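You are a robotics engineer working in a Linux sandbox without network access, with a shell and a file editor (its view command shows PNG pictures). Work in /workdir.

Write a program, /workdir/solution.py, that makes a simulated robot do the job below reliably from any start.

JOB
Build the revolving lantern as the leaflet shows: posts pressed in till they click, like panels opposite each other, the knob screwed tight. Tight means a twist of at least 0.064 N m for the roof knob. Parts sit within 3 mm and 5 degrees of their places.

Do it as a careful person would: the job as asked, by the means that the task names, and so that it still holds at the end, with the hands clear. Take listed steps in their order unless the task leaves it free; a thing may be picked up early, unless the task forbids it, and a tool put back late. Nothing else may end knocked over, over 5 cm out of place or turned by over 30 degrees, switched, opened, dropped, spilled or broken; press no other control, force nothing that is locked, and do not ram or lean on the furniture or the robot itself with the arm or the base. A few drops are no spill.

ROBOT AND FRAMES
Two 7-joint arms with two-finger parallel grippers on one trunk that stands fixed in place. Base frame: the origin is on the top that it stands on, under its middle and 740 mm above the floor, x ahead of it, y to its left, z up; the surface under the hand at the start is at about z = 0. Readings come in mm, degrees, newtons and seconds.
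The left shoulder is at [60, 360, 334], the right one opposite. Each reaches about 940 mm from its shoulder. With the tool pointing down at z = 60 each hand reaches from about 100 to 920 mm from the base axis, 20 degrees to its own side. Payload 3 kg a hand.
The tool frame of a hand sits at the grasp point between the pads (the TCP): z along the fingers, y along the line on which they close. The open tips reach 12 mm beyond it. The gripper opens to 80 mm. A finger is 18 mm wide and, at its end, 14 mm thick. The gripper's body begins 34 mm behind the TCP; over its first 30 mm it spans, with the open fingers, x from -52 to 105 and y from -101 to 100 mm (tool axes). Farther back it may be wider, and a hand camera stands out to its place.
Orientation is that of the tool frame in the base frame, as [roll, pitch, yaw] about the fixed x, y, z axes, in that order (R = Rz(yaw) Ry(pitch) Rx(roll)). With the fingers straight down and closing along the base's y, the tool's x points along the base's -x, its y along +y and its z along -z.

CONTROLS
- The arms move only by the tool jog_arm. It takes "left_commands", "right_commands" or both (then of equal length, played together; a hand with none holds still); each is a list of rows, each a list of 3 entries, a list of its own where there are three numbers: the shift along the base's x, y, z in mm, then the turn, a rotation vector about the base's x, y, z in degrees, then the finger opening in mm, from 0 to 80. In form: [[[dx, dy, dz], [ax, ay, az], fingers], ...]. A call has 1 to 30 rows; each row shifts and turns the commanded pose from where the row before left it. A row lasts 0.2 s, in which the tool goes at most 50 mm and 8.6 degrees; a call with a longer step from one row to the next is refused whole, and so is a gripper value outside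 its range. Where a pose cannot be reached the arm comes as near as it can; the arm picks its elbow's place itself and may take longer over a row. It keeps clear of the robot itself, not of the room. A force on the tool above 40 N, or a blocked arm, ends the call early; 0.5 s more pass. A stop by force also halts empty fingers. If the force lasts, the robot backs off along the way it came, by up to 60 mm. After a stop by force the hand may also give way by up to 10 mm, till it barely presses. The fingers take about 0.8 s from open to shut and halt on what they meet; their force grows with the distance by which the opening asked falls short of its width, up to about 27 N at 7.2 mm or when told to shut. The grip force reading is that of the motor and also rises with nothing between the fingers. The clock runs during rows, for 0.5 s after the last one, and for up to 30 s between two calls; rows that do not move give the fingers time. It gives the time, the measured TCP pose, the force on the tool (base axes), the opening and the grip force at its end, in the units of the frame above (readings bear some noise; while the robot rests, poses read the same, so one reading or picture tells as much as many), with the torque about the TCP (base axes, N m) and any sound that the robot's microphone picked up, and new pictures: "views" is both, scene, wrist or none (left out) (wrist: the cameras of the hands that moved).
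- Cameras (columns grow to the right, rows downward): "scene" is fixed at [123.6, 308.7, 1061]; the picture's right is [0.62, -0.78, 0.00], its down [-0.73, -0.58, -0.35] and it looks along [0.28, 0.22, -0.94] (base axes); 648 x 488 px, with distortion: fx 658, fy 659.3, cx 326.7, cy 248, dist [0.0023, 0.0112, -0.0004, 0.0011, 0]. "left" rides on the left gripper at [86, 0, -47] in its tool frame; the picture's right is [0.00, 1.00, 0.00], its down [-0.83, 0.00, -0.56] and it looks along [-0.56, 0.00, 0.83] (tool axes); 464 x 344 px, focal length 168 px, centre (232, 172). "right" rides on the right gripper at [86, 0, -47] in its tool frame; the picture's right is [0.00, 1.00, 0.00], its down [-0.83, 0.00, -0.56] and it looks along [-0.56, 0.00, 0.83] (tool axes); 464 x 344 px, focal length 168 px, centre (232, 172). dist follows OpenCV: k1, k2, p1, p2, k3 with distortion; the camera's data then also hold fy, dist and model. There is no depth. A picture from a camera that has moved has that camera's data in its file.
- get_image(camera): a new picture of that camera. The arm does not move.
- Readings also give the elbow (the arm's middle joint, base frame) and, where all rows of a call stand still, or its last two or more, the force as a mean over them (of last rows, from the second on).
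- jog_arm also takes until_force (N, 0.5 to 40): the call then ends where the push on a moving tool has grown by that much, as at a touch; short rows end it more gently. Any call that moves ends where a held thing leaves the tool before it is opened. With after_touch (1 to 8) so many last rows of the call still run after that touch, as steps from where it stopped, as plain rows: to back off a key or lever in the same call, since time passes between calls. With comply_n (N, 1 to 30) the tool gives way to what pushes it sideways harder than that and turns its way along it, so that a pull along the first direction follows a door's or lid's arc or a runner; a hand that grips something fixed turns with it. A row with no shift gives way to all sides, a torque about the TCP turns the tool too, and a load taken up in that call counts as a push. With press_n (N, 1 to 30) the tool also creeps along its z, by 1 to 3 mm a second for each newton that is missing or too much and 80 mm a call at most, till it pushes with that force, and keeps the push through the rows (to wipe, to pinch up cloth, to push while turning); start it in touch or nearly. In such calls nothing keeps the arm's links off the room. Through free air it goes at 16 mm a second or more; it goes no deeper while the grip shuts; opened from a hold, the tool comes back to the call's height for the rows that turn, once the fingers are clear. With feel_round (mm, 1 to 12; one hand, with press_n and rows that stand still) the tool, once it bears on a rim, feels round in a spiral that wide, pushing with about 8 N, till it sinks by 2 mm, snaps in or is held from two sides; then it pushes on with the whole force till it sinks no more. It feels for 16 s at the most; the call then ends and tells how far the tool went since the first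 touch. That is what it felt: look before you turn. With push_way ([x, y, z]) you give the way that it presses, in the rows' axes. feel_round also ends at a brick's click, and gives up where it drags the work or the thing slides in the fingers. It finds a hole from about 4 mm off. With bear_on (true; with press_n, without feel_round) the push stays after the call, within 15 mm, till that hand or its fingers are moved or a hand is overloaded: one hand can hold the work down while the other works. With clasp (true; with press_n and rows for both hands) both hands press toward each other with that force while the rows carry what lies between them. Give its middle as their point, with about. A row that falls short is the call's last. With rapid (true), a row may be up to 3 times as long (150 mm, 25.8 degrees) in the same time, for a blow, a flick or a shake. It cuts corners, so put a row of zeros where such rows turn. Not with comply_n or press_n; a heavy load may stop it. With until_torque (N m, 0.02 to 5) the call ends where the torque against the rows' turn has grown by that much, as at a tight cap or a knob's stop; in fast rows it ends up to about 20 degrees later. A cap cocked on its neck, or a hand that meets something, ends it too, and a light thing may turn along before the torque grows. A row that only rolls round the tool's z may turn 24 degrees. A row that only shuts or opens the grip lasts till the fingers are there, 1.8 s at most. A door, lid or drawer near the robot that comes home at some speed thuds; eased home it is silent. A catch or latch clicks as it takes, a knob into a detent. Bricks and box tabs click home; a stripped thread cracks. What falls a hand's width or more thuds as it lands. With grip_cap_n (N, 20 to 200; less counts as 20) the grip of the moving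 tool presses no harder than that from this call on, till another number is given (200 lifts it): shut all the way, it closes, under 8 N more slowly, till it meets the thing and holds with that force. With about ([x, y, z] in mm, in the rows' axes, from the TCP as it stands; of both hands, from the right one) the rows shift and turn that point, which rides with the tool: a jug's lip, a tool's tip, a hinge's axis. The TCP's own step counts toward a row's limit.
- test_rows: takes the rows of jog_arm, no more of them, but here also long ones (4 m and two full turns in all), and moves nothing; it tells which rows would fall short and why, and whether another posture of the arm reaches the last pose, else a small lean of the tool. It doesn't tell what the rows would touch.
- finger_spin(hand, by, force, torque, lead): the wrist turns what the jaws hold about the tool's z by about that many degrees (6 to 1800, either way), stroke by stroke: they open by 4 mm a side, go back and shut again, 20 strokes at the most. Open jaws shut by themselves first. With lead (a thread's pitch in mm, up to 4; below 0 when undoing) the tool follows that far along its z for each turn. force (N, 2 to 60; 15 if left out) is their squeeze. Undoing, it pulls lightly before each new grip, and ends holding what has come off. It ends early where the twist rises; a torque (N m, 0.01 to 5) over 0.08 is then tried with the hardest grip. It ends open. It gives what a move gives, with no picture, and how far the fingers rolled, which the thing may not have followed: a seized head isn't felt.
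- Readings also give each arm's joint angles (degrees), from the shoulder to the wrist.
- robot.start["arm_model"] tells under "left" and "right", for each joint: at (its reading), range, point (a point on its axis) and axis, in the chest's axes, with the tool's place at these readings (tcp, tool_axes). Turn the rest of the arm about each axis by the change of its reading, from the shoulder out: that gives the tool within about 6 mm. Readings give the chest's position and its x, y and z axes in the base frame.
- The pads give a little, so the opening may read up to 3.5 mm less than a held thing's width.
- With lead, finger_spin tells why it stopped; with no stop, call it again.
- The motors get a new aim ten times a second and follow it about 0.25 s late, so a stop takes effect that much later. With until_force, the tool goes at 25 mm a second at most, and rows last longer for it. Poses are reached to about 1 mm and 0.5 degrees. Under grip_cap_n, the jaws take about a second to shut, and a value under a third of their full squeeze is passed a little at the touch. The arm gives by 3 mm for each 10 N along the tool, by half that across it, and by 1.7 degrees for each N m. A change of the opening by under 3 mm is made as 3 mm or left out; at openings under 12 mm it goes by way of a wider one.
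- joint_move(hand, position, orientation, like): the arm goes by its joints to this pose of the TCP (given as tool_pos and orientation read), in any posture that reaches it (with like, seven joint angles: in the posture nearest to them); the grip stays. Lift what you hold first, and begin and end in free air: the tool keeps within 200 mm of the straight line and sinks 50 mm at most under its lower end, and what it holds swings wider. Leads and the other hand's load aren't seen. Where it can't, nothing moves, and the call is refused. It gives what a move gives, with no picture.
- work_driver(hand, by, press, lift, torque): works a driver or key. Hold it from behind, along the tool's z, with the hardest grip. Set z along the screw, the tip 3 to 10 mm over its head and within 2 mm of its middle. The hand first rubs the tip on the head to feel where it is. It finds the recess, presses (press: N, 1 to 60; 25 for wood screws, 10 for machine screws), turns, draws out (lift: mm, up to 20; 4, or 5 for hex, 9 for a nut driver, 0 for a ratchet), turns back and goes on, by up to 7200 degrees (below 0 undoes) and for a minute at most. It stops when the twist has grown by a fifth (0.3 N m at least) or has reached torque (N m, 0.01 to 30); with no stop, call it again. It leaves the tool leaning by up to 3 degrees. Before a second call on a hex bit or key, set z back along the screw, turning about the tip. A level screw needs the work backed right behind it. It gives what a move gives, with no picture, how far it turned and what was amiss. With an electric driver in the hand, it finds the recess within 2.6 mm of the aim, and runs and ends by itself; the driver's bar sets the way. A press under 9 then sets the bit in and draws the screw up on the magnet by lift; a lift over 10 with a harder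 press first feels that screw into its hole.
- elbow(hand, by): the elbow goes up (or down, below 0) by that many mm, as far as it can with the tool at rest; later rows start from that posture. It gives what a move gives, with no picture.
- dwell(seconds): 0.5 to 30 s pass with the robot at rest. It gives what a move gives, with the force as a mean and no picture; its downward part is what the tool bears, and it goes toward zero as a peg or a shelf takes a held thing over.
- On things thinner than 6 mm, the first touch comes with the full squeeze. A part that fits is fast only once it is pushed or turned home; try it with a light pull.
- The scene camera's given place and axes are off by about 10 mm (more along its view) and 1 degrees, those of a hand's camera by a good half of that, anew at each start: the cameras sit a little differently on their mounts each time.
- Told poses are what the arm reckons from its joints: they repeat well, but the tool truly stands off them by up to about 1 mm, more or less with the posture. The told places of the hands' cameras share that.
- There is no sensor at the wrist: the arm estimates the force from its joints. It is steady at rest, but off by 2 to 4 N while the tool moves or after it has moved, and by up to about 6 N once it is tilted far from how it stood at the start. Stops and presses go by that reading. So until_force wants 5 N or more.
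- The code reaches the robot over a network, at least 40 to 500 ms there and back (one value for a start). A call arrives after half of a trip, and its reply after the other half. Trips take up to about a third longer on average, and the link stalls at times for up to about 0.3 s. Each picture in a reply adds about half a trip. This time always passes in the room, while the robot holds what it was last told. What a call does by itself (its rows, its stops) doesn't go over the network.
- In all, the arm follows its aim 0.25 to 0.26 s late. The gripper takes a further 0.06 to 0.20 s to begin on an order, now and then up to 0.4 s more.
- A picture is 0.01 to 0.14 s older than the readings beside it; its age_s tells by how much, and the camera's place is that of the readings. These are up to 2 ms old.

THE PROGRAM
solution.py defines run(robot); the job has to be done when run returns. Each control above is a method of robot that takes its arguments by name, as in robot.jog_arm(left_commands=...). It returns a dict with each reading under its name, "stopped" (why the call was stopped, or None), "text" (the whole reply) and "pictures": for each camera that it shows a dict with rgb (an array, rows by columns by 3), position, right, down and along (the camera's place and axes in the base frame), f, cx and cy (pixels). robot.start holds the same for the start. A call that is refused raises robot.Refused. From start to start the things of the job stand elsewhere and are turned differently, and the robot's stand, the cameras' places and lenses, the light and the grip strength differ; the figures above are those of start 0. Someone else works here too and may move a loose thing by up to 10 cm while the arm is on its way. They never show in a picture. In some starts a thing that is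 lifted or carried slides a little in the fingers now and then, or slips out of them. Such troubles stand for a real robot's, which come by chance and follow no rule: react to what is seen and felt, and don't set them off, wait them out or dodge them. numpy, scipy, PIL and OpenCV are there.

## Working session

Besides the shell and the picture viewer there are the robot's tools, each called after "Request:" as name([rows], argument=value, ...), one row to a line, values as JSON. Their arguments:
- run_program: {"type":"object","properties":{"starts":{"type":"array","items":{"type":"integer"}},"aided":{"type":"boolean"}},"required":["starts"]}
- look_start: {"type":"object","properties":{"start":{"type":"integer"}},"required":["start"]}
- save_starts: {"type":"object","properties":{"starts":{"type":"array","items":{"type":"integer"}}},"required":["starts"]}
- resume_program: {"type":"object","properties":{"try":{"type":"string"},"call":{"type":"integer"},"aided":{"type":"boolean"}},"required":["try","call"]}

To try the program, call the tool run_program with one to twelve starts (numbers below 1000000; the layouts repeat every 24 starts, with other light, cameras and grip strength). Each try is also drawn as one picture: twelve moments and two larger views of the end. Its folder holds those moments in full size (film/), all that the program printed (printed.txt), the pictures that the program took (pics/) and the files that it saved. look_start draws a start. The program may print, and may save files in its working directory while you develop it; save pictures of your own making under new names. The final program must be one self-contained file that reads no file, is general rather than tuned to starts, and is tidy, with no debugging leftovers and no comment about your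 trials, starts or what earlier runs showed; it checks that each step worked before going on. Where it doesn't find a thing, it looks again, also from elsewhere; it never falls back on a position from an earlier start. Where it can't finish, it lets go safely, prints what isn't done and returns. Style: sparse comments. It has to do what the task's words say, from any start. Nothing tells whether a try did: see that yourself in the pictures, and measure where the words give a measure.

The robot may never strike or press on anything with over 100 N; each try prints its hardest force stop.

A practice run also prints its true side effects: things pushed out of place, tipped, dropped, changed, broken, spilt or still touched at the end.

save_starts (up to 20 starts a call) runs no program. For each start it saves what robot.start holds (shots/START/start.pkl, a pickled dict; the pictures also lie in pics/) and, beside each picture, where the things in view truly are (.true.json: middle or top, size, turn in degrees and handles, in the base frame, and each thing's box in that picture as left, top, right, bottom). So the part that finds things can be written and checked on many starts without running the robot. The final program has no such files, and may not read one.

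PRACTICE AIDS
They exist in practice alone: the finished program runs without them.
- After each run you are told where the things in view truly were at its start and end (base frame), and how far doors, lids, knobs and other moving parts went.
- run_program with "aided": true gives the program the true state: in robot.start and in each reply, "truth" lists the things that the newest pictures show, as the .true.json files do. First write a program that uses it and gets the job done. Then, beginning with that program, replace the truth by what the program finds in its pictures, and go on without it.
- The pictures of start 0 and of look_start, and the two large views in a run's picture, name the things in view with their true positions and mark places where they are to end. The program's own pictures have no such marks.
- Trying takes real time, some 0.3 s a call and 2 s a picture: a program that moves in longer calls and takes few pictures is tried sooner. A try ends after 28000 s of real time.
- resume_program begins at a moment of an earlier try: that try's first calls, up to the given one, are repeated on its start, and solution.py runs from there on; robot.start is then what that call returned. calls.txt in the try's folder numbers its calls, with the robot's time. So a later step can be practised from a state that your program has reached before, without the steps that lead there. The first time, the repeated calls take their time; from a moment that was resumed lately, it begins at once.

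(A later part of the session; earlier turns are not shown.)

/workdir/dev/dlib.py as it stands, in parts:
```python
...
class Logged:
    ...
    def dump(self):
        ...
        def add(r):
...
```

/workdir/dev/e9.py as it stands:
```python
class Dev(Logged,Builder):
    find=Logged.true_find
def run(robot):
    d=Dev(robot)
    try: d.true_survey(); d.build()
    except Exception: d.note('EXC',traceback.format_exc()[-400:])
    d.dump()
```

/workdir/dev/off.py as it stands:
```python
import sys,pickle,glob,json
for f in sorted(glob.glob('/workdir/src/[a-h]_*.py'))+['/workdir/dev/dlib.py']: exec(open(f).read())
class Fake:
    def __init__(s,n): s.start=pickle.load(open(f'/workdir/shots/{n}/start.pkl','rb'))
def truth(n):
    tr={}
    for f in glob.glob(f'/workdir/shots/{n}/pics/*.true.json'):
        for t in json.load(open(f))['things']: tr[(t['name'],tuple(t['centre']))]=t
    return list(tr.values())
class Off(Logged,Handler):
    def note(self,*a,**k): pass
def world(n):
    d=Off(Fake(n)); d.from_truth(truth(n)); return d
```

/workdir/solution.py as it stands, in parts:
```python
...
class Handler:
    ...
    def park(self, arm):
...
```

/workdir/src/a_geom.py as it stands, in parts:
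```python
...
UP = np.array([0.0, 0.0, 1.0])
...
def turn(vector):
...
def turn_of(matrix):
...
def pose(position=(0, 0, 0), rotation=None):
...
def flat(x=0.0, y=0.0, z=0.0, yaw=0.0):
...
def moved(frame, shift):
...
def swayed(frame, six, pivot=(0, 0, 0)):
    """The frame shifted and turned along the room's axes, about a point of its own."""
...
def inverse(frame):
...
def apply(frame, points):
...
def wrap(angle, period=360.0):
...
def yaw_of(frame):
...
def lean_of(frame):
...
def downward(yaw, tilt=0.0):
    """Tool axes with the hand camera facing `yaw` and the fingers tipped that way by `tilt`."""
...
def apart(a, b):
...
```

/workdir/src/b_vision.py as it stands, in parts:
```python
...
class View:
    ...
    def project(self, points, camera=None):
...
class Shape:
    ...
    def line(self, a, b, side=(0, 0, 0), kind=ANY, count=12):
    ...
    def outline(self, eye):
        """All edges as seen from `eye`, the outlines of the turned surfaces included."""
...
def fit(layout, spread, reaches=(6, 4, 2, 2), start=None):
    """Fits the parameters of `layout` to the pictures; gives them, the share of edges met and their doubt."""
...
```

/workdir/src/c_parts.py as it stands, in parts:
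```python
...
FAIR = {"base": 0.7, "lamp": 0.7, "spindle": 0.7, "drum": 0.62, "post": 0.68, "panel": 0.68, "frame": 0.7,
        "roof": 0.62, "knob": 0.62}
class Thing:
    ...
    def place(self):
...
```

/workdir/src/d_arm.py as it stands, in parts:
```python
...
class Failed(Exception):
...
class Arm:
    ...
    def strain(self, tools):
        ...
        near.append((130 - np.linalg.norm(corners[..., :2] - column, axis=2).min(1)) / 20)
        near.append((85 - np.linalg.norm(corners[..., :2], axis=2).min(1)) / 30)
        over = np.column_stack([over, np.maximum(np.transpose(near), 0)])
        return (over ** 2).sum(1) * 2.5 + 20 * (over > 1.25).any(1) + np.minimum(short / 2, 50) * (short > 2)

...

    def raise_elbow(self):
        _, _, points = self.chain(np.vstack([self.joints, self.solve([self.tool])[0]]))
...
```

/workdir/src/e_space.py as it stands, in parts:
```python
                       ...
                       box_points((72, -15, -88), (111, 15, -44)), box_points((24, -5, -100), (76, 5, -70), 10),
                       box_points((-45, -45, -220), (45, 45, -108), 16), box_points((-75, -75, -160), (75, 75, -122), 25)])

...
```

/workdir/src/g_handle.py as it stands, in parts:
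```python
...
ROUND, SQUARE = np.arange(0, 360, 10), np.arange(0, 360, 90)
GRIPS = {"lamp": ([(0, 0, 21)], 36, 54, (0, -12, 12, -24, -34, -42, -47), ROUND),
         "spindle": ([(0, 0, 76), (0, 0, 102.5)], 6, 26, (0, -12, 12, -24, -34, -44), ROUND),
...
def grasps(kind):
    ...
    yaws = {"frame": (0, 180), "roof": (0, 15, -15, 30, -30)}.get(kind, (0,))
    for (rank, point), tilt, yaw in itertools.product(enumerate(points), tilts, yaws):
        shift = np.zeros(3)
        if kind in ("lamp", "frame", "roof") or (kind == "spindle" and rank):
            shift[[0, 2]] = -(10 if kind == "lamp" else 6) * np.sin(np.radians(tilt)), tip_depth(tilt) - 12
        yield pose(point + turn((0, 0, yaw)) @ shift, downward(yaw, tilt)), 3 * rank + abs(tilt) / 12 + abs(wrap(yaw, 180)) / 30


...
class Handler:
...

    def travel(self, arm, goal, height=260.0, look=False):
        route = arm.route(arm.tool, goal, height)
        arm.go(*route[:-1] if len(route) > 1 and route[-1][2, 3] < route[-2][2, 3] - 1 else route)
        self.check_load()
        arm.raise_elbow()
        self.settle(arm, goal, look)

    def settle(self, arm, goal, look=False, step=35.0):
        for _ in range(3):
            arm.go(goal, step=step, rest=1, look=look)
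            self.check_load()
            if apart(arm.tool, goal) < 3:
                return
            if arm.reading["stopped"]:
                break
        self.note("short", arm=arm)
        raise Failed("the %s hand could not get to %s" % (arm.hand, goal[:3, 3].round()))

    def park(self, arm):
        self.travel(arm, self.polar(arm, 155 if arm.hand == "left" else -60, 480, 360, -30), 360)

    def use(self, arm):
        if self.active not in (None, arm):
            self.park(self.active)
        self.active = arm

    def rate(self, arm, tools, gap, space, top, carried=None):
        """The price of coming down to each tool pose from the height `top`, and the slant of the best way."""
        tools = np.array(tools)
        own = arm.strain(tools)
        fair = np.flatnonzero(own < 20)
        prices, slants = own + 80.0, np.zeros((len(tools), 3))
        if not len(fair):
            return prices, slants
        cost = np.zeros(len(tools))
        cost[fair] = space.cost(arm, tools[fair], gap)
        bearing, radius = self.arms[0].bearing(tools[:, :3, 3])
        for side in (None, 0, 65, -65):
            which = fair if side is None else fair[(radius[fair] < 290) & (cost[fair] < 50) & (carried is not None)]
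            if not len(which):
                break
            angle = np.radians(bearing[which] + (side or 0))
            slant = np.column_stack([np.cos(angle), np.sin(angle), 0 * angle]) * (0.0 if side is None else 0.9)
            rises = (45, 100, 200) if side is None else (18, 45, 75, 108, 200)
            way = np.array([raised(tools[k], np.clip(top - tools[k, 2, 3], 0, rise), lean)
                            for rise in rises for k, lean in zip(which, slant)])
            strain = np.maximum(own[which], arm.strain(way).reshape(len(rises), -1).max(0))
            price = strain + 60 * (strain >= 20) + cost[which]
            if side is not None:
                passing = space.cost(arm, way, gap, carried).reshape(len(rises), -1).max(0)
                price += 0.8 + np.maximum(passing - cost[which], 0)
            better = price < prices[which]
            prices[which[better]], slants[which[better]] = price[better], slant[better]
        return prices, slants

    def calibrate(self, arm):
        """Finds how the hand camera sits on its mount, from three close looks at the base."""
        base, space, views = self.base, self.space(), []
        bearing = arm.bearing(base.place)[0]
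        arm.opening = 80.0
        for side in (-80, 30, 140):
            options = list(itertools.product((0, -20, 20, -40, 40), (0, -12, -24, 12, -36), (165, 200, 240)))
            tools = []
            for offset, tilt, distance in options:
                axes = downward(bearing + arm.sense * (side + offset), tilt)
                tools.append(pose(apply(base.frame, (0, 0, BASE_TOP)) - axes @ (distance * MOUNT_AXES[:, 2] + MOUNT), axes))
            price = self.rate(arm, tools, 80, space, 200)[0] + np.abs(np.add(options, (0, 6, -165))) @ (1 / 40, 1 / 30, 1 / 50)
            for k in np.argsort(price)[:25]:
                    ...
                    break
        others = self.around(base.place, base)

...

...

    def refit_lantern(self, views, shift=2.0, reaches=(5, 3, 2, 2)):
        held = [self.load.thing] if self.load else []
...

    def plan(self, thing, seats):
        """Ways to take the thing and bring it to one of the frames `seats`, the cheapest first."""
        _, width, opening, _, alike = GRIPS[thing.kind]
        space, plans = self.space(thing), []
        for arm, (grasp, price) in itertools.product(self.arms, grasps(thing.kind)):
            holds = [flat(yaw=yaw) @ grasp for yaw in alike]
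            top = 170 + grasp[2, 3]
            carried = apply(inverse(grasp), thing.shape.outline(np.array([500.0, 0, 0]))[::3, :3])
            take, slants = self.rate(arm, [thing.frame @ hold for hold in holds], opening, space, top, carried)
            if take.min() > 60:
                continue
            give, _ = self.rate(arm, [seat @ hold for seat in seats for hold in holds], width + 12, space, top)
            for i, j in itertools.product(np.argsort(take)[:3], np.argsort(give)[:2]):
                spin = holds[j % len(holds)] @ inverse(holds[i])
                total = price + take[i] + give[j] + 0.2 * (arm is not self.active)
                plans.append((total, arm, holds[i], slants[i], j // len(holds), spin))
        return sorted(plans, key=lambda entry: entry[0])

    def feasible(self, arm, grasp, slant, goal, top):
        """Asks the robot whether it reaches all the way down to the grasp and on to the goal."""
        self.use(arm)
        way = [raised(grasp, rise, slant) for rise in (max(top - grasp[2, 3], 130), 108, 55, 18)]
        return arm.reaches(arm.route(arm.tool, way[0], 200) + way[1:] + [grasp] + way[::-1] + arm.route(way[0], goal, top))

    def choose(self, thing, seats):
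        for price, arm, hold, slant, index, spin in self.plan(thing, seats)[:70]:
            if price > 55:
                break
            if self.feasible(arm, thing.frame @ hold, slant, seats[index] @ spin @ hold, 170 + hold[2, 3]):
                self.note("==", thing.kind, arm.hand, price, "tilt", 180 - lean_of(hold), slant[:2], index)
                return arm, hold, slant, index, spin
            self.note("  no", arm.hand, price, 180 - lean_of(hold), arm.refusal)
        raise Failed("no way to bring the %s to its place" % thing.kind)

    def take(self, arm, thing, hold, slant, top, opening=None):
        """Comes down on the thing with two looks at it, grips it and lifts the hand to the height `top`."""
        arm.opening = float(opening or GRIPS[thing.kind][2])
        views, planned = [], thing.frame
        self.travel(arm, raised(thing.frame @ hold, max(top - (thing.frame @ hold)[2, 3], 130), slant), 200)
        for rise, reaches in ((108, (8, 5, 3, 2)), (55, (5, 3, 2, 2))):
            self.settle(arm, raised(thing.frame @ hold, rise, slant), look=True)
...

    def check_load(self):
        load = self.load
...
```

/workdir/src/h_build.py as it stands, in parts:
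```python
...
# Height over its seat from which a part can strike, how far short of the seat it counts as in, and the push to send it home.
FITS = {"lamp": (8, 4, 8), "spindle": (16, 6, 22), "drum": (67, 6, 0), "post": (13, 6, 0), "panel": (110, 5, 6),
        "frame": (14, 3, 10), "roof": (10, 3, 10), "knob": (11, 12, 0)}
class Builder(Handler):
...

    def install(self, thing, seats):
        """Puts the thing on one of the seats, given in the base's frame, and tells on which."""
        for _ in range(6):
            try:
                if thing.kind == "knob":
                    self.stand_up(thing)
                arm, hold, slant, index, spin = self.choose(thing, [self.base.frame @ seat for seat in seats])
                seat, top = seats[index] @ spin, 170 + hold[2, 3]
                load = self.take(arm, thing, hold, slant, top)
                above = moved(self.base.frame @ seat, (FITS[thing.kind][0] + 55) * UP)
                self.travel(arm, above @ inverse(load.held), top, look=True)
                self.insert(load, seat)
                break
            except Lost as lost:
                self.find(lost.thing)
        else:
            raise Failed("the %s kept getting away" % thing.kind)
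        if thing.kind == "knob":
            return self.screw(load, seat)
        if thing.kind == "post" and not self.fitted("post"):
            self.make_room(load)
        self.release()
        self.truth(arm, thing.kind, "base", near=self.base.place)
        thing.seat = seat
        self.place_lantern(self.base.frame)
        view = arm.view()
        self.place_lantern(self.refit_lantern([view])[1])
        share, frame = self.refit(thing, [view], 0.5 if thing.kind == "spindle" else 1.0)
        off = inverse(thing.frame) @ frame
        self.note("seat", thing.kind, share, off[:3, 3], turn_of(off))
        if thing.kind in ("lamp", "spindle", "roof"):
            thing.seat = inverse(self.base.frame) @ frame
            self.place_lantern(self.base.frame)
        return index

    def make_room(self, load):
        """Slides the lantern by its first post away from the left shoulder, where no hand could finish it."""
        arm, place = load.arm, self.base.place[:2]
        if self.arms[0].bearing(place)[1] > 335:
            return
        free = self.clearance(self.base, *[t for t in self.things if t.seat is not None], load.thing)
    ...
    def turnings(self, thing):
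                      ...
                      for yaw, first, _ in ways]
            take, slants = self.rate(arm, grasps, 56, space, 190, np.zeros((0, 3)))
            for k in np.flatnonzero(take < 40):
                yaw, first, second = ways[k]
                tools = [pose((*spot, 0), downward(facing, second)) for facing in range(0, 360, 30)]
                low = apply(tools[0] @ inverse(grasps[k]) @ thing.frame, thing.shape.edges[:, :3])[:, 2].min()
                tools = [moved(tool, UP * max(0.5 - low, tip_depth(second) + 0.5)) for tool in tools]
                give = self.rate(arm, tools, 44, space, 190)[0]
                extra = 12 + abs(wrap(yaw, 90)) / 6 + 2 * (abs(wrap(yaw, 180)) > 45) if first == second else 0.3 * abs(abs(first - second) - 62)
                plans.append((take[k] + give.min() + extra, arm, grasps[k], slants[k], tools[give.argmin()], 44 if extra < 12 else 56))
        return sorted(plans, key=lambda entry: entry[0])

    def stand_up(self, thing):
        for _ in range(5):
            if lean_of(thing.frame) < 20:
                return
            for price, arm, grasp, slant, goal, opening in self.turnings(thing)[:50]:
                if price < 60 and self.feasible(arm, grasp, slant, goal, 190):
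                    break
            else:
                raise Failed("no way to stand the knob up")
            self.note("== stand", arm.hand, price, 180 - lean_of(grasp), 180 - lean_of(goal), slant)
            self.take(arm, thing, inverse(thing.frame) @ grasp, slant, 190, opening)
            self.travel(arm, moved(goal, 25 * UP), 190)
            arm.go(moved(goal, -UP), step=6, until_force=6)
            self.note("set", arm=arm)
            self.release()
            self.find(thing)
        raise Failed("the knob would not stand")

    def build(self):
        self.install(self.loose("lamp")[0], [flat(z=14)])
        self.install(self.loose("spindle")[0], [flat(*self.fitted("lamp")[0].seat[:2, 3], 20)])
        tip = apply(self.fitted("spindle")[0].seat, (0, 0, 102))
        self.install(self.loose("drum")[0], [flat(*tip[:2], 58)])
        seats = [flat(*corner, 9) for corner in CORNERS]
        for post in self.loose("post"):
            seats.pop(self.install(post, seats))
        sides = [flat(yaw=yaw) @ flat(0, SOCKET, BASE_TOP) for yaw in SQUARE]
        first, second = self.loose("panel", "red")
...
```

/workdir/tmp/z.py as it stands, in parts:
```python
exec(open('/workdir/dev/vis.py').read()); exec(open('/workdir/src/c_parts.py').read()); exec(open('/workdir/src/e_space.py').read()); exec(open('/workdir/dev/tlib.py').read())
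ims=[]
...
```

```bash
cd /workdir; python3 - <<'E'
import re
p='src/g_handle.py'; s=open(p).read()
a=s.index('    def travel(self'); b=s.index('    def settle(self')
s=s[:a]+'''    def travel(self, arm, goal, height=260.0, look=False):
        route = self.way(arm, goal, height)
        if route is None:
            arm.go(moved(arm.tool, max(height - arm.tool[2, 3], 1) * UP))
            above = moved(goal, max(height - goal[2, 3], 0) * UP)
            self.note("JOINT MOVE", arm.refusal, arm=arm)
            arm.swing(above)
        else:
            arm.go(*route[:-1] if len(route) > 1 and route[-1][2, 3] < route[-2][2, 3] - 1 else route)
        self.check_load()
        arm.raise_elbow()
        self.settle(arm, goal, look)

    def way(self, arm, goal, height, start=()):
        """A route through `start` to the goal that the arm can follow, with a detour if need be."""
        here = start[-1] if start else arm.tool
        for detour in (0, 90, 180):
            side = moved(here, (detour, 0, max(min(height, 260) - here[2, 3], 0)))
            route = [moved(side, (-detour, 0, 0))] * (detour > 0) + [side] * (detour > 0)
            route += arm.route(side if detour else here, goal, height)
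            if arm.reaches(list(start) + route):
                return route
        return None

'''+s[b:]
a=s.index('    def rate(self'); b=s.index('    def calibrate(self')
s=s[:a]+'''    def rate(self, arm, tools, gap, space, top, carried=None):
        """The prices of coming down to the tool poses from the height `top`, a row for each way, and the ways' slants."""
        tools = np.array(tools)
        own, cost = arm.strain(tools), np.full(len(tools), 80.0)
        if (own < 20).any():
            cost[own < 20] = space.cost(arm, tools[own < 20], gap)
        bearing, radius = self.arms[0].bearing(tools[:, :3, 3])
        prices, slants = np.full((4, len(tools)), 99.0), np.zeros((4, len(tools), 3))
        for row, side in enumerate((None, 0, 65, -65)):
            which = np.flatnonzero((cost < 50) & (side is None or (radius < 290) & (carried is not None)))
            if not len(which):
                break
            if row:
                angle = np.radians(bearing + side)
                slants[row] = 0.9 * np.column_stack([np.cos(angle), np.sin(angle), 0 * angle])
            rises = (18, 45, 75, 108, 200) if row else (45, 100, 200)
            way = np.array([raised(tools[k], np.clip(top - tools[k, 2, 3], 0, rise), slants[row, k])
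                            for rise in rises for k in which])
            strain = np.maximum(own[which], arm.strain(way).reshape(len(rises), -1).max(0))
            passing = space.cost(arm, way, gap, carried).reshape(len(rises), -1).max(0) + 0.8 if row else 0
            prices[row, which] = strain + 60 * (strain >= 20) + np.maximum(cost[which], passing) + 0.8 * (row > 0)
        return prices, slants

    def pick(self, options, test):
        """What `test` gives for the cheapest option (price, arm, tool, slant, ...) that passes it."""
        options = [option for option in options if option[0] < 56]
        prices = np.array([option[0] for option in options] + [np.inf])
        marks = np.array([np.concatenate([[9 * arm.shoulder[1]], 1.6 * tool[:3, :3].ravel(), tool[:3, 3] / 60, slant])
                          for _, arm, tool, slant, *_ in options])
        for _ in range(min(len(options), 90)):
            k = prices.argmin()
            result = test(*options[k][1:])
            self.note("==" if result else "  no", options[k][1].hand, float(options[k][0]), "tilt %.0f yaw %.0f" % (180 - lean_of(options[k][2]), yaw_of(options[k][2])),
                      options[k][3][:2], "" if result else options[k][1].refusal[22:])
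            if result:
                return result
            prices[:-1] += 3 * np.exp(-((marks - marks[k]) ** 2).sum(1))
            prices[k] = np.inf
        return None

'''+s[b:]
a=s.index('            price = self.rate(arm, tools, 80'); b=s.index('        others = self.around(base.place, base)')
s=s[:a]+'''            price = self.rate(arm, tools, 80, space, 300)[0][0] + np.abs(np.add(options, (0, 6, -165))) @ (1 / 40, 1 / 30, 1 / 50)
            for k in np.argsort(price)[:25]:
                if price[k] < 20 and arm.reaches(arm.route(arm.tool, tools[k], 200) + [moved(tools[k], 150 * UP)]):
                    self.travel(arm, tools[k], 200, look=True)
                    views.append(arm.view())
                    break
'''+s[b:]
a=s.index('    def plan(self'); b=s.index('    def check_load(self')
s=s[:a]+'''    def plan(self, thing, seats):
        """Ways to take the thing, each with the ways to bring it to one of the frames `seats`."""
        _, width, opening, _, alike = GRIPS[thing.kind]
        space, plans = self.space(thing), []
        for arm, (grasp, price) in itertools.product(self.arms, grasps(thing.kind)):
            holds = [flat(yaw=yaw) @ grasp for yaw in alike]
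            top = 170 + grasp[2, 3]
            carried = apply(inverse(grasp), thing.shape.outline(np.array([500.0, 0, 0]))[::3, :3])
            take, slants = self.rate(arm, [thing.frame @ hold for hold in holds], opening, space, top, carried)
            if take.min() > 56:
                continue
            give = self.rate(arm, [seat @ hold for seat in seats for hold in holds], width + 12, space, top)[0][0]
            best = [j for j in np.argsort(give)[:6] if give[j] < 56]
            goals = [(j // len(holds), seats[j // len(holds)] @ holds[j % len(holds)]) for j in best]
            price += give.min() + 0.2 * (arm is not self.active)
            plans += [(price + take[row, i], arm, thing.frame @ holds[i], slants[row, i], top, goals)
                      for row, i in np.argwhere(take < 56)]
        return plans

    def feasible(self, arm, grasp, slant, top, goals):
        """Asks the robot whether it reaches all the way down to the grasp and on to one of the goals."""
        self.use(arm)
        way = [raised(grasp, rise, slant) for rise in (max(top - grasp[2, 3], 130), 108, 55, 18)]
        there = self.way(arm, way[0], 200)
        if there and arm.reaches(there + way[1:] + [grasp] + way[::-1]):
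            for index, goal in goals:
                if self.way(arm, goal, top, there):
                    return arm, grasp, slant, top, index, goal
        return None

    def choose(self, thing, seats):
        plan = self.pick(self.plan(thing, seats), self.feasible)
        if plan is None:
            raise Failed("no way to bring the %s to its place" % thing.kind)
        return plan

    def seize(self, arm, thing, grasp, slant, top, opening=None):
        """Comes down on the thing with two looks at it and grips it."""
        arm.opening = float(opening or GRIPS[thing.kind][2])
        views, planned, hold = [], thing.frame, inverse(thing.frame) @ grasp
        self.travel(arm, raised(grasp, max(top - grasp[2, 3], 130), slant), 200)
        for rise, reaches in ((108, (8, 5, 3, 2)), (55, (5, 3, 2, 2))):
            self.settle(arm, raised(thing.frame @ hold, rise, slant), look=True)
            views.append(arm.view())
            share, frame = self.refit(thing, views, reaches=reaches) if thing.seat is None else self.refit_leaning(thing, views)
            if share < FAIR[thing.kind] - 0.15 or apart(frame, planned) > 12:
                arm.go(raised(thing.frame @ hold, 108, slant), raised(thing.frame @ hold, 170, slant))
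                raise Lost(thing, "is not where it was")
            thing.frame = frame
        grasp = thing.frame @ hold
        arm.go(raised(grasp, 26, slant), step=15)
        arm.go(raised(grasp, 18, slant), grasp, step=9, rest=1, until_force=9)
        self.note("down", (inverse(grasp) @ arm.tool)[:3, 3], arm=arm)
        held = inverse(arm.tool) @ thing.frame
        arm.grip(GRIPS[thing.kind][1] - 5 if thing.kind == "drum" else 0)
        self.note("shut", arm=arm)
        held[1, 3] -= apply(held, hold[:3, 3])[1]
        self.load = Load(arm, thing, held)
        return self.load

    def take(self, arm, thing, grasp, slant, top, opening=None):
        """Grips the thing and lifts the hand to the height `top`."""
        load, grasp = self.seize(arm, thing, grasp, slant, top, opening), arm.tool
        try:
            self.check_load()
            arm.go(raised(grasp, 18, slant), raised(grasp, 26, slant), step=6)
            self.check_load()
            arm.go(raised(grasp, 108, slant), raised(grasp, max(top - grasp[2, 3], 109), slant), step=30)
            self.check_load()
        except Lost:
            arm.opening = float(GRIPS[thing.kind][2])
            rises = [rise for rise in (18, 108, 170) if rise > arm.tool[2, 3] - grasp[2, 3]]
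            arm.go(arm.tool, *[raised(grasp, rise, slant) for rise in rises], step=30)
            raise
        return load

'''+s[b:]
s=s.replace('''    def refit_lantern(self''','''    def refit_leaning(self, thing, views):
        """Like refit, for the spindle or the drum in its place, which may have tipped to the wall of the lamp's hole."""
        upright = self.base.frame @ thing.seat
        others = self.around(thing.place, thing, *[t for t in self.things if t.kind == "spindle"])

        def layout(x):
            frame = swayed(upright, x, (0, 0, 29 - thing.seat[2, 3]))
            return [(view, view.camera, thing.shape, frame, others) for view in views]

        starts = [np.zeros(6)] + [np.append(np.zeros(3), turn((0, 0, yaw)) @ (3.5, 0, 0)) for yaw in range(0, 360, 30)]
        x, share, _ = max((fit(layout, (0.5, 0.5, 0.5, 3, 3, 0.1), (3, 2, 2), start) for start in starts), key=lambda entry: entry[1])
        self.note("leaning", thing.kind, x, share, entries=layout(x))
        return share, layout(x)[0][3]

    def refit_lantern(self''')
s=s.replace('''    for (rank, point), tilt, yaw in itertools.product(enumerate(points), tilts, yaws):
        shift = np.zeros(3)
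        if kind in ("lamp", "frame", "roof") or (kind == "spindle" and rank):
            shift[[0, 2]] = -(10 if kind == "lamp" else 6) * np.sin(np.radians(tilt)), tip_depth(tilt) - 12
''','''    for (rank, point), tilt, yaw in itertools.product(enumerate(points), tilts, yaws):
        shift = np.zeros(3)
        if kind in ("lamp", "frame", "roof") or (kind == "spindle" and rank):
            shift[[0, 2]] = -(10 - 9 * rank if kind == "lamp" else 6) * np.sin(np.radians(tilt)), tip_depth(tilt) - 12
''')
s=s.replace('"lamp": ([(0, 0, 21)], 36, 54,','"lamp": ([(0, 0, 21), (0, 0, 21)], 36, 52,')
open(p,'w').write(s)

p='src/d_arm.py'; s=open(p).read()
s=s.replace('''    def raise_elbow(self):''','''    def swing(self, tool):
        angles = Rotation.from_matrix(tool[:3, :3]).as_euler("xyz", degrees=True)
        try:
            self.call("joint_move", hand=self.hand, position=tool[:3, 3].tolist(), orientation=angles.tolist(),
                      like=self.solve([tool])[0][0].tolist())
        except self.robot.Refused:
            raise Failed("the %s hand has no way to %s" % (self.hand, tool[:3, 3].round()))

    def raise_elbow(self):''')
s=s.replace('''        near.append((85 - np.linalg.norm(corners[..., :2], axis=2).min(1)) / 30)
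''','''        near.append((85 - np.linalg.norm(corners[..., :2], axis=2).min(1)) / 30)
        near.append((170 - np.linalg.norm(wrist[:, :2], axis=1)) / 40)
''')
open(p,'w').write(s)

p='src/h_build.py'; s=open(p).read()
s=s.replace('"spindle": (16, 6, 22)','"spindle": (16, 6, 0)')
a=s.index('    def install(self'); b=s.index('    def make_room')
s=s[:a]+'''    def install(self, thing, seats):
        """Puts the thing on one of the seats, given in the base's frame, and tells on which."""
        for _ in range(6):
            try:
                if thing.kind == "knob":
                    self.stand_up(thing)
                arm, grasp, slant, top, index, goal = self.choose(thing, [self.base.frame @ seat for seat in seats])
                seat = inverse(self.base.frame) @ goal @ inverse(grasp) @ thing.frame
                load = self.take(arm, thing, grasp, slant, top)
                above = moved(self.base.frame @ seat, (FITS[thing.kind][0] + 55) * UP)
                self.travel(arm, above @ inverse(load.held), top, look=True)
                self.insert(load, seat)
                break
            except Lost as lost:
                self.find(lost.thing)
        else:
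            raise Failed("the %s kept getting away" % thing.kind)
        if thing.kind == "knob":
            return self.screw(load, seat)
        if thing.kind == "post" and not self.fitted("post"):
            self.make_room(load)
        self.release()
        self.truth(arm, thing.kind, "base", near=self.base.place)
        thing.seat = seat
        self.place_lantern(self.base.frame)
        view = arm.view()
        self.place_lantern(self.refit_lantern([view])[1])
        if thing.kind in ("spindle", "drum"):
            self.straighten(thing, view)
            return index
        share, frame = self.refit(thing, [view], 1.0)
        off = inverse(thing.frame) @ frame
        self.note("seat", thing.kind, share, off[:3, 3], turn_of(off))
        if thing.kind in ("lamp", "roof"):
            thing.seat = inverse(self.base.frame) @ frame
            self.place_lantern(self.base.frame)
        return index

    def straighten(self, thing, view):
        """Sets the spindle, or the drum with it, upright where it has tipped in the lamp's hole."""
        for _ in range(4):
            share, frame = self.refit_leaning(thing, [view])
            if lean_of(frame) < 2:
                return
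            upright, thing.frame = thing.frame, frame
            arm, grasp, slant, top, _, _ = self.choose(thing, [upright])
            load = self.seize(arm, thing, grasp, slant, top)
            arm.go(upright @ inverse(load.held), step=2, swing=1, rest=2)
            self.release()
            self.truth(arm, thing.kind, "base", near=self.base.place)
            view = arm.view()
            self.place_lantern(self.refit_lantern([view])[1])
        raise Failed("the %s does not stay upright" % thing.kind)

'''+s[b:]
a=s.index('            take, slants = self.rate(arm, grasps, 56'); b=s.index('    def build(self')
s=s[:a]+'''            take, slants = self.rate(arm, grasps, 56, space, 190, np.zeros((0, 3)))
            for k in np.flatnonzero(take.min(0) < 40):
                yaw, first, second = ways[k]
                tools = [pose((*spot, 0), downward(facing, second)) for facing in range(0, 360, 30)]
                low = apply(tools[0] @ inverse(grasps[k]) @ thing.frame, thing.shape.edges[:, :3])[:, 2].min()
                tools = [moved(tool, UP * max(0.5 - low, tip_depth(second) + 0.5)) for tool in tools]
                give = self.rate(arm, tools, 44, space, 190)[0][0]
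                extra = 12 + abs(wrap(yaw, 90)) / 6 + 2 * (abs(wrap(yaw, 180)) > 45) if first == second else 0.3 * abs(abs(first - second) - 62)
                goals = [(44 if extra < 12 else 56, tools[j]) for j in np.argsort(give)[:3] if give[j] < 56]
                plans += [(take[row, k] + give.min() + extra, arm, grasps[k], slants[row, k], 190, goals) for row in range(len(take))]
        return plans

    def stand_up(self, thing):
        for _ in range(5):
            if lean_of(thing.frame) < 20:
                return
            plan = self.pick(self.turnings(thing), self.feasible)
            if plan is None:
                raise Failed("no way to stand the knob up")
            arm, grasp, slant, top, opening, goal = plan
            self.note("== stand", 180 - lean_of(goal), goal[:3, 3])
            self.take(arm, thing, grasp, slant, top, opening)
            self.travel(arm, moved(goal, 25 * UP), top)
            arm.go(moved(goal, -UP), step=6, until_force=6)
            self.note("set", arm=arm)
            self.release()
            self.find(thing)
        raise Failed("the knob would not stand")

'''+s[b:]
s=s.replace('''        tip = apply(self.fitted("spindle")[0].seat, (0, 0, 102))
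        self.install(self.loose("drum")[0], [flat(*tip[:2], 58)])
''','''        self.install(self.loose("drum")[0], [flat(*self.fitted("lamp")[0].seat[:2, 3], 58)])
''')
s=s.replace('''        sides = [flat(yaw=yaw)''','''        self.truth(self.active, "drum", "base", near=self.base.place)
        self.straighten(self.fitted("drum")[0], self.active.view())
        sides = [flat(yaw=yaw)''')
open(p,'w').write(s)
E
cat > tmp/p2.py <<'E'
exec(open('/workdir/dev/off.py').read())
for n in map(int,sys.argv[1:]):
    d=world(n); o=[]
    for k,z in (('lamp',14),('spindle',20)):
        t=[t for t in d.things if t.kind==k][0]; t0=time.time()
        P=sorted(d.plan(t,[d.base.frame@flat(z=z)]),key=lambda p:p[0]); P=[p for p in P if p[0]<56]
        o.append(k+' n%d/%d '%(sum(p[1].hand=='left' for p in P),len(P))+' '.join('%s%.0f/%d%s'%(p[1].hand[0],p[0],round(180-lean_of(p[2])),'s'*int(p[3].any())) for p in P[::4][:5])+' (%.0fs)'%(time.time()-t0))
    print(n,' | '.join(o),flush=True)
E
(python3 tmp/p2.py 3 8 10 20 & python3 tmp/p2.py 22 16 7 13; wait)
```

```text
3 lamp n64/64 l7/42 l8/42s l10/42s l11/42s l12/42s (1s) | spindle n0/38 r6/0 r7/12s r8/0 r8/0s r9/0s (1s)
22 lamp n86/106 r4/12 r6/12s l6/42 l7/42s l7/34s (3s) | spindle n12/19 r9/12 r14/12 l16/44 l17/44s r18/34 (1s)
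8 lamp n0/0  (0s) | spindle n119/137 l7/0 l8/0 l9/0s l9/12 l9/0s (2s)
16 lamp n99/99 l6/42 l7/42s l8/34s l8/42s l9/42s (1s) | spindle n0/57 r5/0 r6/0 r7/0 r7/0s r8/0s (1s)
10 lamp n173/211 r4/0 r5/0 l5/42 l5/34s l6/42s (3s) | spindle n7/15 l12/44 r14/12 r14/12s l19/44s (1s)
7 lamp n116/116 l1/0 l1/0 l3/12 l4/12 l4/0 (1s) | spindle n0/36 r7/0 r7/0 r8/0s r9/0s r10/0 (1s)
20 lamp n2/16 r3/12 r7/0 r10/0 r17/0s (1s) | spindle n10/22 r7/12 r10/12 r12/12s l15/44 l18/44s (1s)
13 lamp n52/56 l7/42s l8/42s l9/42 l10/42s l11/42s (1s) | spindle n233/667 r2/12 r3/24 r3/24 r4/34 r4/34 (4s)
```

```bash
cd /workdir; cat > tmp/q2.py <<'E'
exec(open('/workdir/dev/off.py').read())
d=world(int(sys.argv[1])); k=sys.argv[2]; t=[t for t in d.things if t.kind==k][0]; sp=d.space(t); L=d.arms[int(sys.argv[3])]
print([(o.kind,o.place[:2].round()) for o in d.things if apart(o.frame,t.frame)<230])
for g,price in grasps(k):
    H=[t.frame@flat(yaw=y)@g for y in ROUND]; own=L.strain(H); c=sp.cost(L,H,GRIPS[k][2])
    ok=np.flatnonzero(own<20)
    if len(ok): print('%.1f tilt %.0f'%(price,180-lean_of(g)),' '.join('%d:%.0f/%.0f'%(ROUND[i],own[i],c[i]) for i in ok))
E
python3 tmp/q2.py 8 lamp 0
```

```text
[('panel', array([246., 593.])), ('panel', array([326., 588.])), ('panel', array([286., 590.])), ('panel', array([366., 586.])), ('lamp', array([199., 473.])), ('spindle', array([304., 482.])), ('frame', array([245., 339.])), ('post', array([394., 475.])), ('post', array([349., 478.])), ('rack', array([394., 475.])), ('stand', array([306., 589.]))]
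2.0 tilt 24 170:4/67 180:3/67 190:2/67 200:2/67 210:2/67 220:2/67 230:2/67 240:2/67 250:2/67 260:2/67 270:2/67 280:3/67 290:3/67
2.8 tilt 34 160:3/67 170:2/67 180:1/67 190:1/67 200:0/67 210:0/67 220:0/67 230:0/67 240:0/67 250:0/67 260:0/67 270:1/67 280:1/67 290:1/67 300:2/67 310:5/67
3.5 tilt 42 150:5/67 160:1/67 170:0/67 180:0/67 190:0/67 200:0/67 210:0/67 220:0/67 230:0/67 240:0/67 250:0/67 260:0/67 270:0/67 280:0/67 290:0/67 300:1/67 310:3/67
3.9 tilt 47 150:3/67 160:0/67 170:0/67 180:0/67 190:0/67 200:0/67 210:0/67 220:0/67 230:0/67 240:0/67 250:0/67 260:0/67 270:0/67 280:0/67 290:0/67 300:0/67 310:2/67
5.0 tilt 24 170:4/67 180:3/67 190:3/67 200:2/67 210:2/67 220:2/67 230:2/67 240:2/67 250:2/67 260:2/67 270:2/67 280:3/67 290:4/67
5.8 tilt 34 160:4/67 170:2/67 180:1/67 190:1/67 200:1/67 210:0/67 220:0/67 230:0/67 240:0/67 250:0/67 260:0/67 270:1/67 280:1/67 290:1/67 300:3/67 310:6/67
6.5 tilt 42 150:6/67 160:2/67 170:1/67 180:0/67 190:0/67 200:0/67 210:0/67 220:0/67 230:0/67 240:0/67 250:0/67 260:0/67 270:0/67 280:0/67 290:0/67 300:1/67 310:4/67
6.9 tilt 47 150:4/67 160:1/67 170:0/67 180:0/67 190:0/67 200:0/67 210:0/67 220:0/67 230:0/67 240:0/67 250:0/67 260:0/67 270:0/67 280:0/67 290:0/67 300:0/67 310:3/67
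```

```bash
cd /workdir; ls runs/015_start3/film runs/015_start14/film | head -30; python3 - <<'E'
import cv2,numpy as np,glob
a=[cv2.imread(f) for f in sorted(glob.glob('/workdir/runs/015_start14/film/*'))]
print([x.shape for x in a])
cv2.imwrite('/workdir/tmp/a.png',np.hstack([a[2],a[3],a[5]]))
E
```

```text
runs/015_start14/film:
00_0s.png
01_21s.png
02_39s.png
03_62s.png
04_78s.png
05_102s.png
06_120s.png
07_142s.png
08_168s.png
09_202s.png
10_241s.png
11_274s.png

runs/015_start3/film:
00_0s.png
01_15s.png
02_27s.png
03_39s.png
04_52s.png
05_66s.png
06_89s.png
07_105s.png
08_118s.png
09_134s.png
10_151s.png
11_159s.png
[(400, 640, 3), (400, 640, 3), (400, 640, 3), (400, 640, 3), (400, 640, 3), (400, 640, 3), (400, 640, 3), (400, 640, 3), (400, 640, 3), (400, 640, 3), (400, 640, 3), (400, 640, 3)]
```

View /workdir/tmp/a.png

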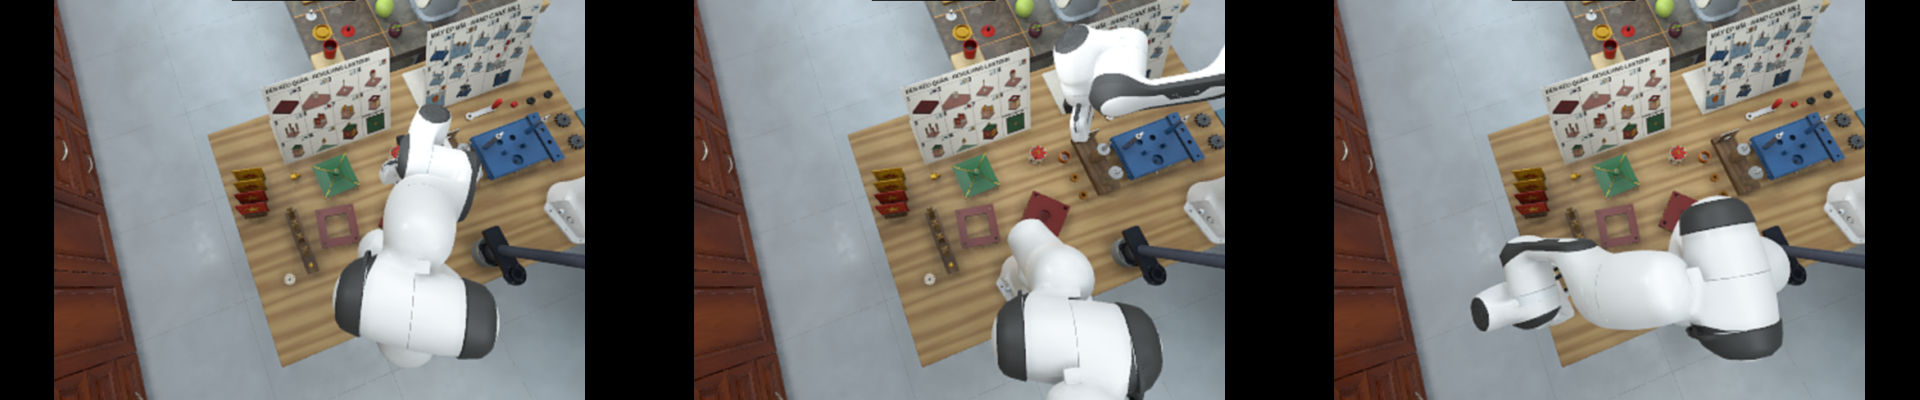

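```bash
cd /workdir; cat > dev/e11.py <<'E'
class Dev(Logged,Builder): pass
def run(robot):
    d=Dev(robot); L,R=d.arms
    L.opening=40.
    L.go(moved(L.tool,UP*200)); d.park(L); d.active=R
    out=[]
    for roll in (0,90,180):
        axes=downward(60,85)@turn((0,0,roll-90))
        T=pose((400,330,520),axes)
        try: R.swing(T)
        except Failed as e: print(e); continue
        p=robot.get_image(camera='scene')['pictures']['scene']
        out.append((p,R.tool,R.gap,R.joints))
    pickle.dump(out,open('hand.pkl','wb'))
E
cat src/[a-h]_*.py dev/dlib.py dev/e11.py > solution.py
```

```text
(no output)
```

Request:
run_program(starts=[8], aided=true)

```text
start 8: the program ran to its end; ended at 21 s after 11 calls; force stops 0; side effects: none; picture: runs/016_start8/film.png
truly, at the start (base frame, mm): lantern base middle [292.0, 107.0, 11.0], turned 95.0 degrees; red lantern panel middle [246.0, 593.0, 59.0], turned -93.0 degrees; yellow lantern panel middle [326.0, 588.0, 59.0], turned -93.0 degrees; red lantern panel middle [286.0, 590.0, 59.0], turned -93.0 degrees; yellow lantern panel middle [366.0, 586.0, 59.0], turned -93.0 degrees; round lamp middle [199.0, 473.0, 12.0], turned 167.0 degrees; brass spindle middle [304.0, 482.0, 56.0], turned -94.0 degrees; picture drum middle [454.0, 146.0, 29.0], turned 160.0 degrees; top frame middle [245.0, 339.0, 6.0], turned 5.0 degrees; lantern roof middle [447.0, 341.0, 36.0], turned -89.0 degrees; grooved post middle [483.0, 468.0, 75.0], turned -94.0 degrees; grooved post middle [439.0, 471.0, 75.0], turned -94.0 degrees; grooved post middle [394.0, 475.0, 75.0], turned -94.0 degrees; grooved post middle [349.0, 478.0, 75.0], turned -94.0 degrees; lantern leaflet middle [635.0, 261.0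, 133.0], turned -88.0 degrees; feed guide middle [421.0, -145.0, 46.0], turned -90.0 degrees
truly, at the end (base frame, mm): lantern base middle [292.0, 107.0, 11.0], turned 95.0 degrees; red lantern panel middle [246.0, 593.0, 59.0], turned -93.0 degrees; yellow lantern panel middle [326.0, 588.0, 59.0], turned -93.0 degrees; red lantern panel middle [286.0, 590.0, 59.0], turned -93.0 degrees; yellow lantern panel middle [366.0, 586.0, 59.0], turned -93.0 degrees; round lamp middle [199.0, 473.0, 12.0], turned 167.0 degrees; brass spindle middle [304.0, 482.0, 56.0], turned -94.0 degrees; picture drum middle [454.0, 146.0, 29.0], turned 160.0 degrees; top frame middle [245.0, 339.0, 6.0], turned 5.0 degrees; lantern roof middle [447.0, 341.0, 36.0], turned -89.0 degrees; grooved post middle [483.0, 468.0, 75.0], turned -94.0 degrees; grooved post middle [439.0, 471.0, 75.0], turned -94.0 degrees; grooved post middle [394.0, 475.0, 75.0], turned -94.0 degrees; grooved post middle [349.0, 478.0, 75.0], turned -94.0 degrees
```

```bash
cd /workdir; cat > tmp/q3.py <<'E'
exec(open('/workdir/dev/off.py').read())
O=pickle.load(open('/workdir/runs/016_start8/hand.pkl','rb')); ims=[]
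for p,T,g,J in O:
    v=View(p,'scene',T,g); print(J)
    px=v.project(np.vstack([apply(T,HAND_BODY),apply(T,finger_points(g))])); c=v.project(apply(T,(0,0,-110)))
    s=2.0; M=np.array([[s,0,320-s*c[0]],[0,s,320-s*c[1]]])
    im=cv2.warpAffine(v.rgb[:,:,::-1].astype(np.uint8),M,(640,640),flags=cv2.INTER_CUBIC)
    for q in px: cv2.circle(im,tuple(int(t) for t in M@[*q,1]),1,(255,0,255),-1)
    for ax,col in ((0,(0,0,255)),(1,(0,255,0))):
        a,b=v.project(apply(T,[(0,0,0),np.eye(3)[ax]*60])); cv2.line(im,tuple(int(t) for t in M@[*a,1]),tuple(int(t) for t in M@[*b,1]),col,2)
    ims.append(im)
cv2.imwrite('/workdir/tmp/a.png',np.hstack(ims))
E
python3 tmp/q3.py
```

```text
[ 69.1  21.4  -2.9 102.4  12.8 -29.  -99.7]
[ 66.3  21.6   1.2 102.2  15.3 -29.6 -13.2]
[ 64.5  21.6   3.5 102.1  15.9 -29.7  75.9]
```

View /workdir/tmp/a.png

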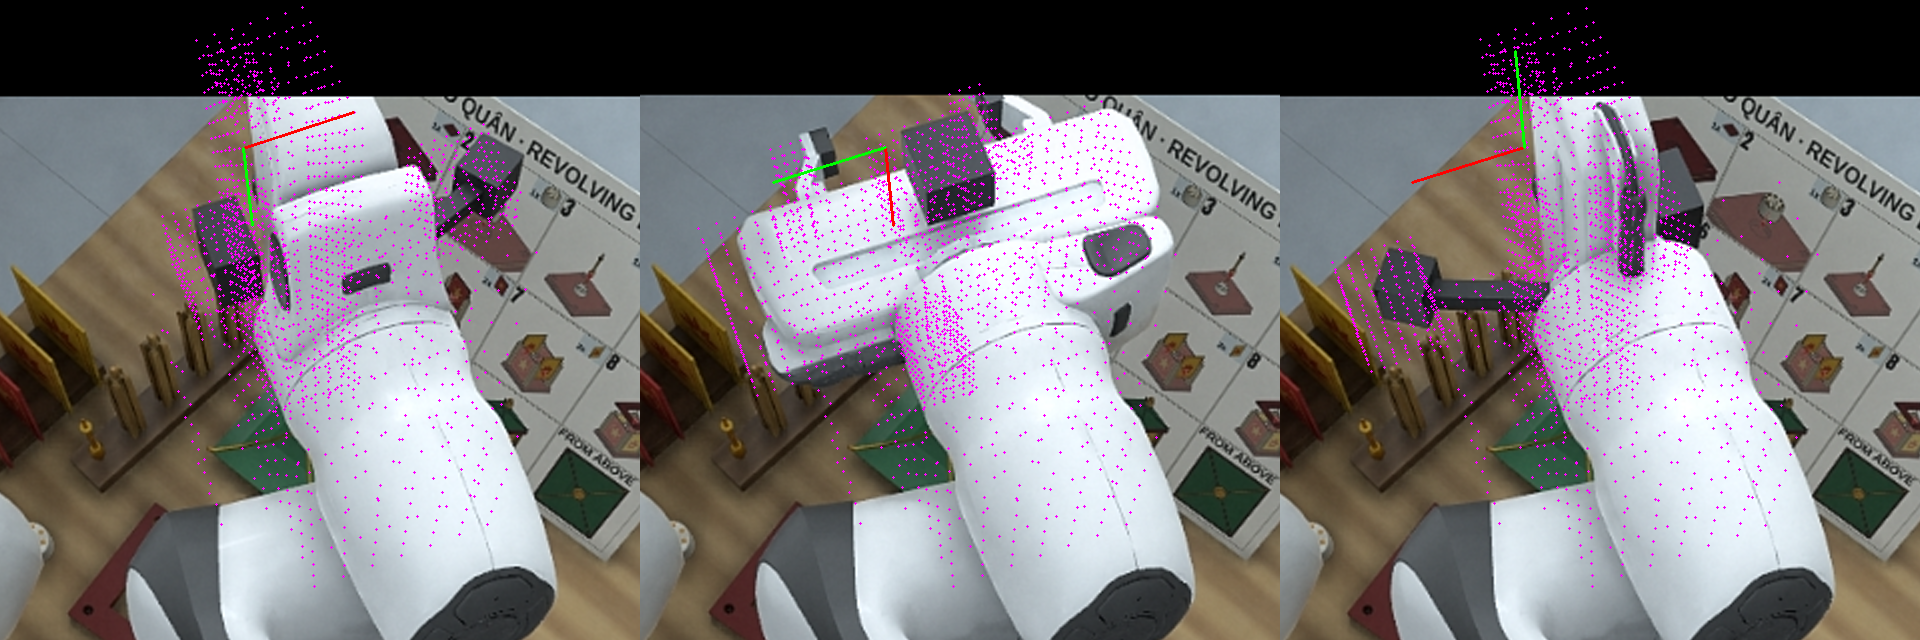

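```bash
cd /workdir; python3 - <<'E'
p='src/e_space.py'; s=open(p).read()
s=s.replace('''                       box_points((-45, -45, -220), (45, 45, -108), 16), box_points((-75, -75, -160), (75, 75, -122), 25)])''',
'''                       box_points((-30, -104, -160), (30, -40, -104), 15),
                       [turn((0, 0, yaw)) @ (min(30 - z / 7, 52), 0, z) for yaw in range(0, 360, 15) for z in range(-220, -100, 13)]])''')
open(p,'w').write(s)
E
(python3 tmp/p2.py 3 8 10 20 & python3 tmp/p2.py 22 16 7 11; wait); python3 tmp/q2.py 8 lamp 0 | cut -c1-150;  cat src/[a-h]_*.py dev/dlib.py dev/e9.py > solution.py
```

```text
3 lamp n64/64 l7/42 l8/42s l10/42s l11/42s l12/42s (1s) | spindle n0/38 r6/0 r7/12s r8/0 r8/0s r9/0s (1s)
22 lamp n79/99 r4/12 r6/12s l6/42s l7/12s r7/12 (2s) | spindle n12/19 r9/12 r14/12 l16/44 l17/44s r18/34 (1s)
8 lamp n6/6 l11/24 l16/24 (1s) | spindle n119/137 l7/0 l8/0 l9/0s l9/12 l9/0s (2s)
16 lamp n120/120 l6/42 l7/42s l8/34s l8/42s l8/42s (1s) | spindle n0/57 r5/0 r6/0 r7/0 r7/0s r8/0s (1s)
10 lamp n184/219 r3/0 l4/42 l5/42 l5/42 l5/34s (2s) | spindle n7/15 l12/44 r14/12 r14/12s l19/44s (1s)
7 lamp n117/117 l1/0 l1/12 l3/12 l4/12 l4/24 (1s) | spindle n0/36 r7/0 r7/0 r8/0s r9/0s r10/0 (1s)
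20 lamp n2/16 r3/12 r7/0 r9/12 r17/0s (1s) | spindle n10/22 r7/12 r10/12 r12/12s l15/44 l18/44s (1s)
11 lamp n75/75 l4/12 l4/12 l5/42 l5/42 l7/12 (1s) | spindle n7/65 r4/0 r6/0 r6/0 r6/0s r7/0s (1s)
[('panel', array([246., 593.])), ('panel', array([326., 588.])), ('panel', array([286., 590.])), ('panel', array([366., 586.])), ('lamp', array([199.,
2.0 tilt 24 170:4/67 180:3/67 190:2/67 200:2/67 210:2/67 220:2/7 230:2/67 240:2/67 250:2/67 260:2/67 270:2/67 280:3/67 290:3/67
2.8 tilt 34 160:3/67 170:2/67 180:1/67 190:1/67 200:0/67 210:0/67 220:0/67 230:0/67 240:0/67 250:0/67 260:0/67 270:1/67 280:1/67 290:1/67 300:2/67 310
3.5 tilt 42 150:5/67 160:1/67 170:0/67 180:0/67 190:0/67 200:0/67 210:0/67 220:0/67 230:0/67 240:0/67 250:0/67 260:0/67 270:0/67 280:0/67 290:0/67 300
3.9 tilt 47 150:3/67 160:0/67 170:0/67 180:0/67 190:0/67 200:0/67 210:0/67 220:0/67 230:0/67 240:0/67 250:0/67 260:0/67 270:0/67 280:0/67 290:0/67 300
5.0 tilt 24 170:4/67 180:3/67 190:3/67 200:2/67 210:2/67 220:2/2 230:2/7 240:2/67 250:2/67 260:2/67 270:2/67 280:3/67 290:4/67
5.8 tilt 34 160:4/67 170:2/67 180:1/67 190:1/67 200:1/67 210:0/67 220:0/67 230:0/67 240:0/67 250:0/67 260:0/67 270:1/67 280:1/67 290:1/67 300:3/67 310
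6.5 tilt 42 150:6/67 160:2/67 170:1/67 180:0/67 190:0/67 200:0/67 210:0/67 220:0/67 230:0/67 240:0/67 250:0/67 260:0/67 270:0/67 280:0/67 290:0/67 300
6.9 tilt 47 150:4/67 160:1/67 170:0/67 180:0/67 190:0/67 200:0/67 210:0/67 220:0/67 230:0/67 240:0/67 250:0/67 260:0/67 270:0/67 280:0/67 290:0/67 300
```

```bash
cd /workdir; sed -i 's/(0, -12, 12, -24, -34, -42, -47), ROUND/(0, -12, 12, -18, -25, -34, -42, -47), ROUND/' src/g_handle.py; cat src/[a-h]_*.py dev/dlib.py dev/e9.py > solution.py
```

```text
(no output)
```

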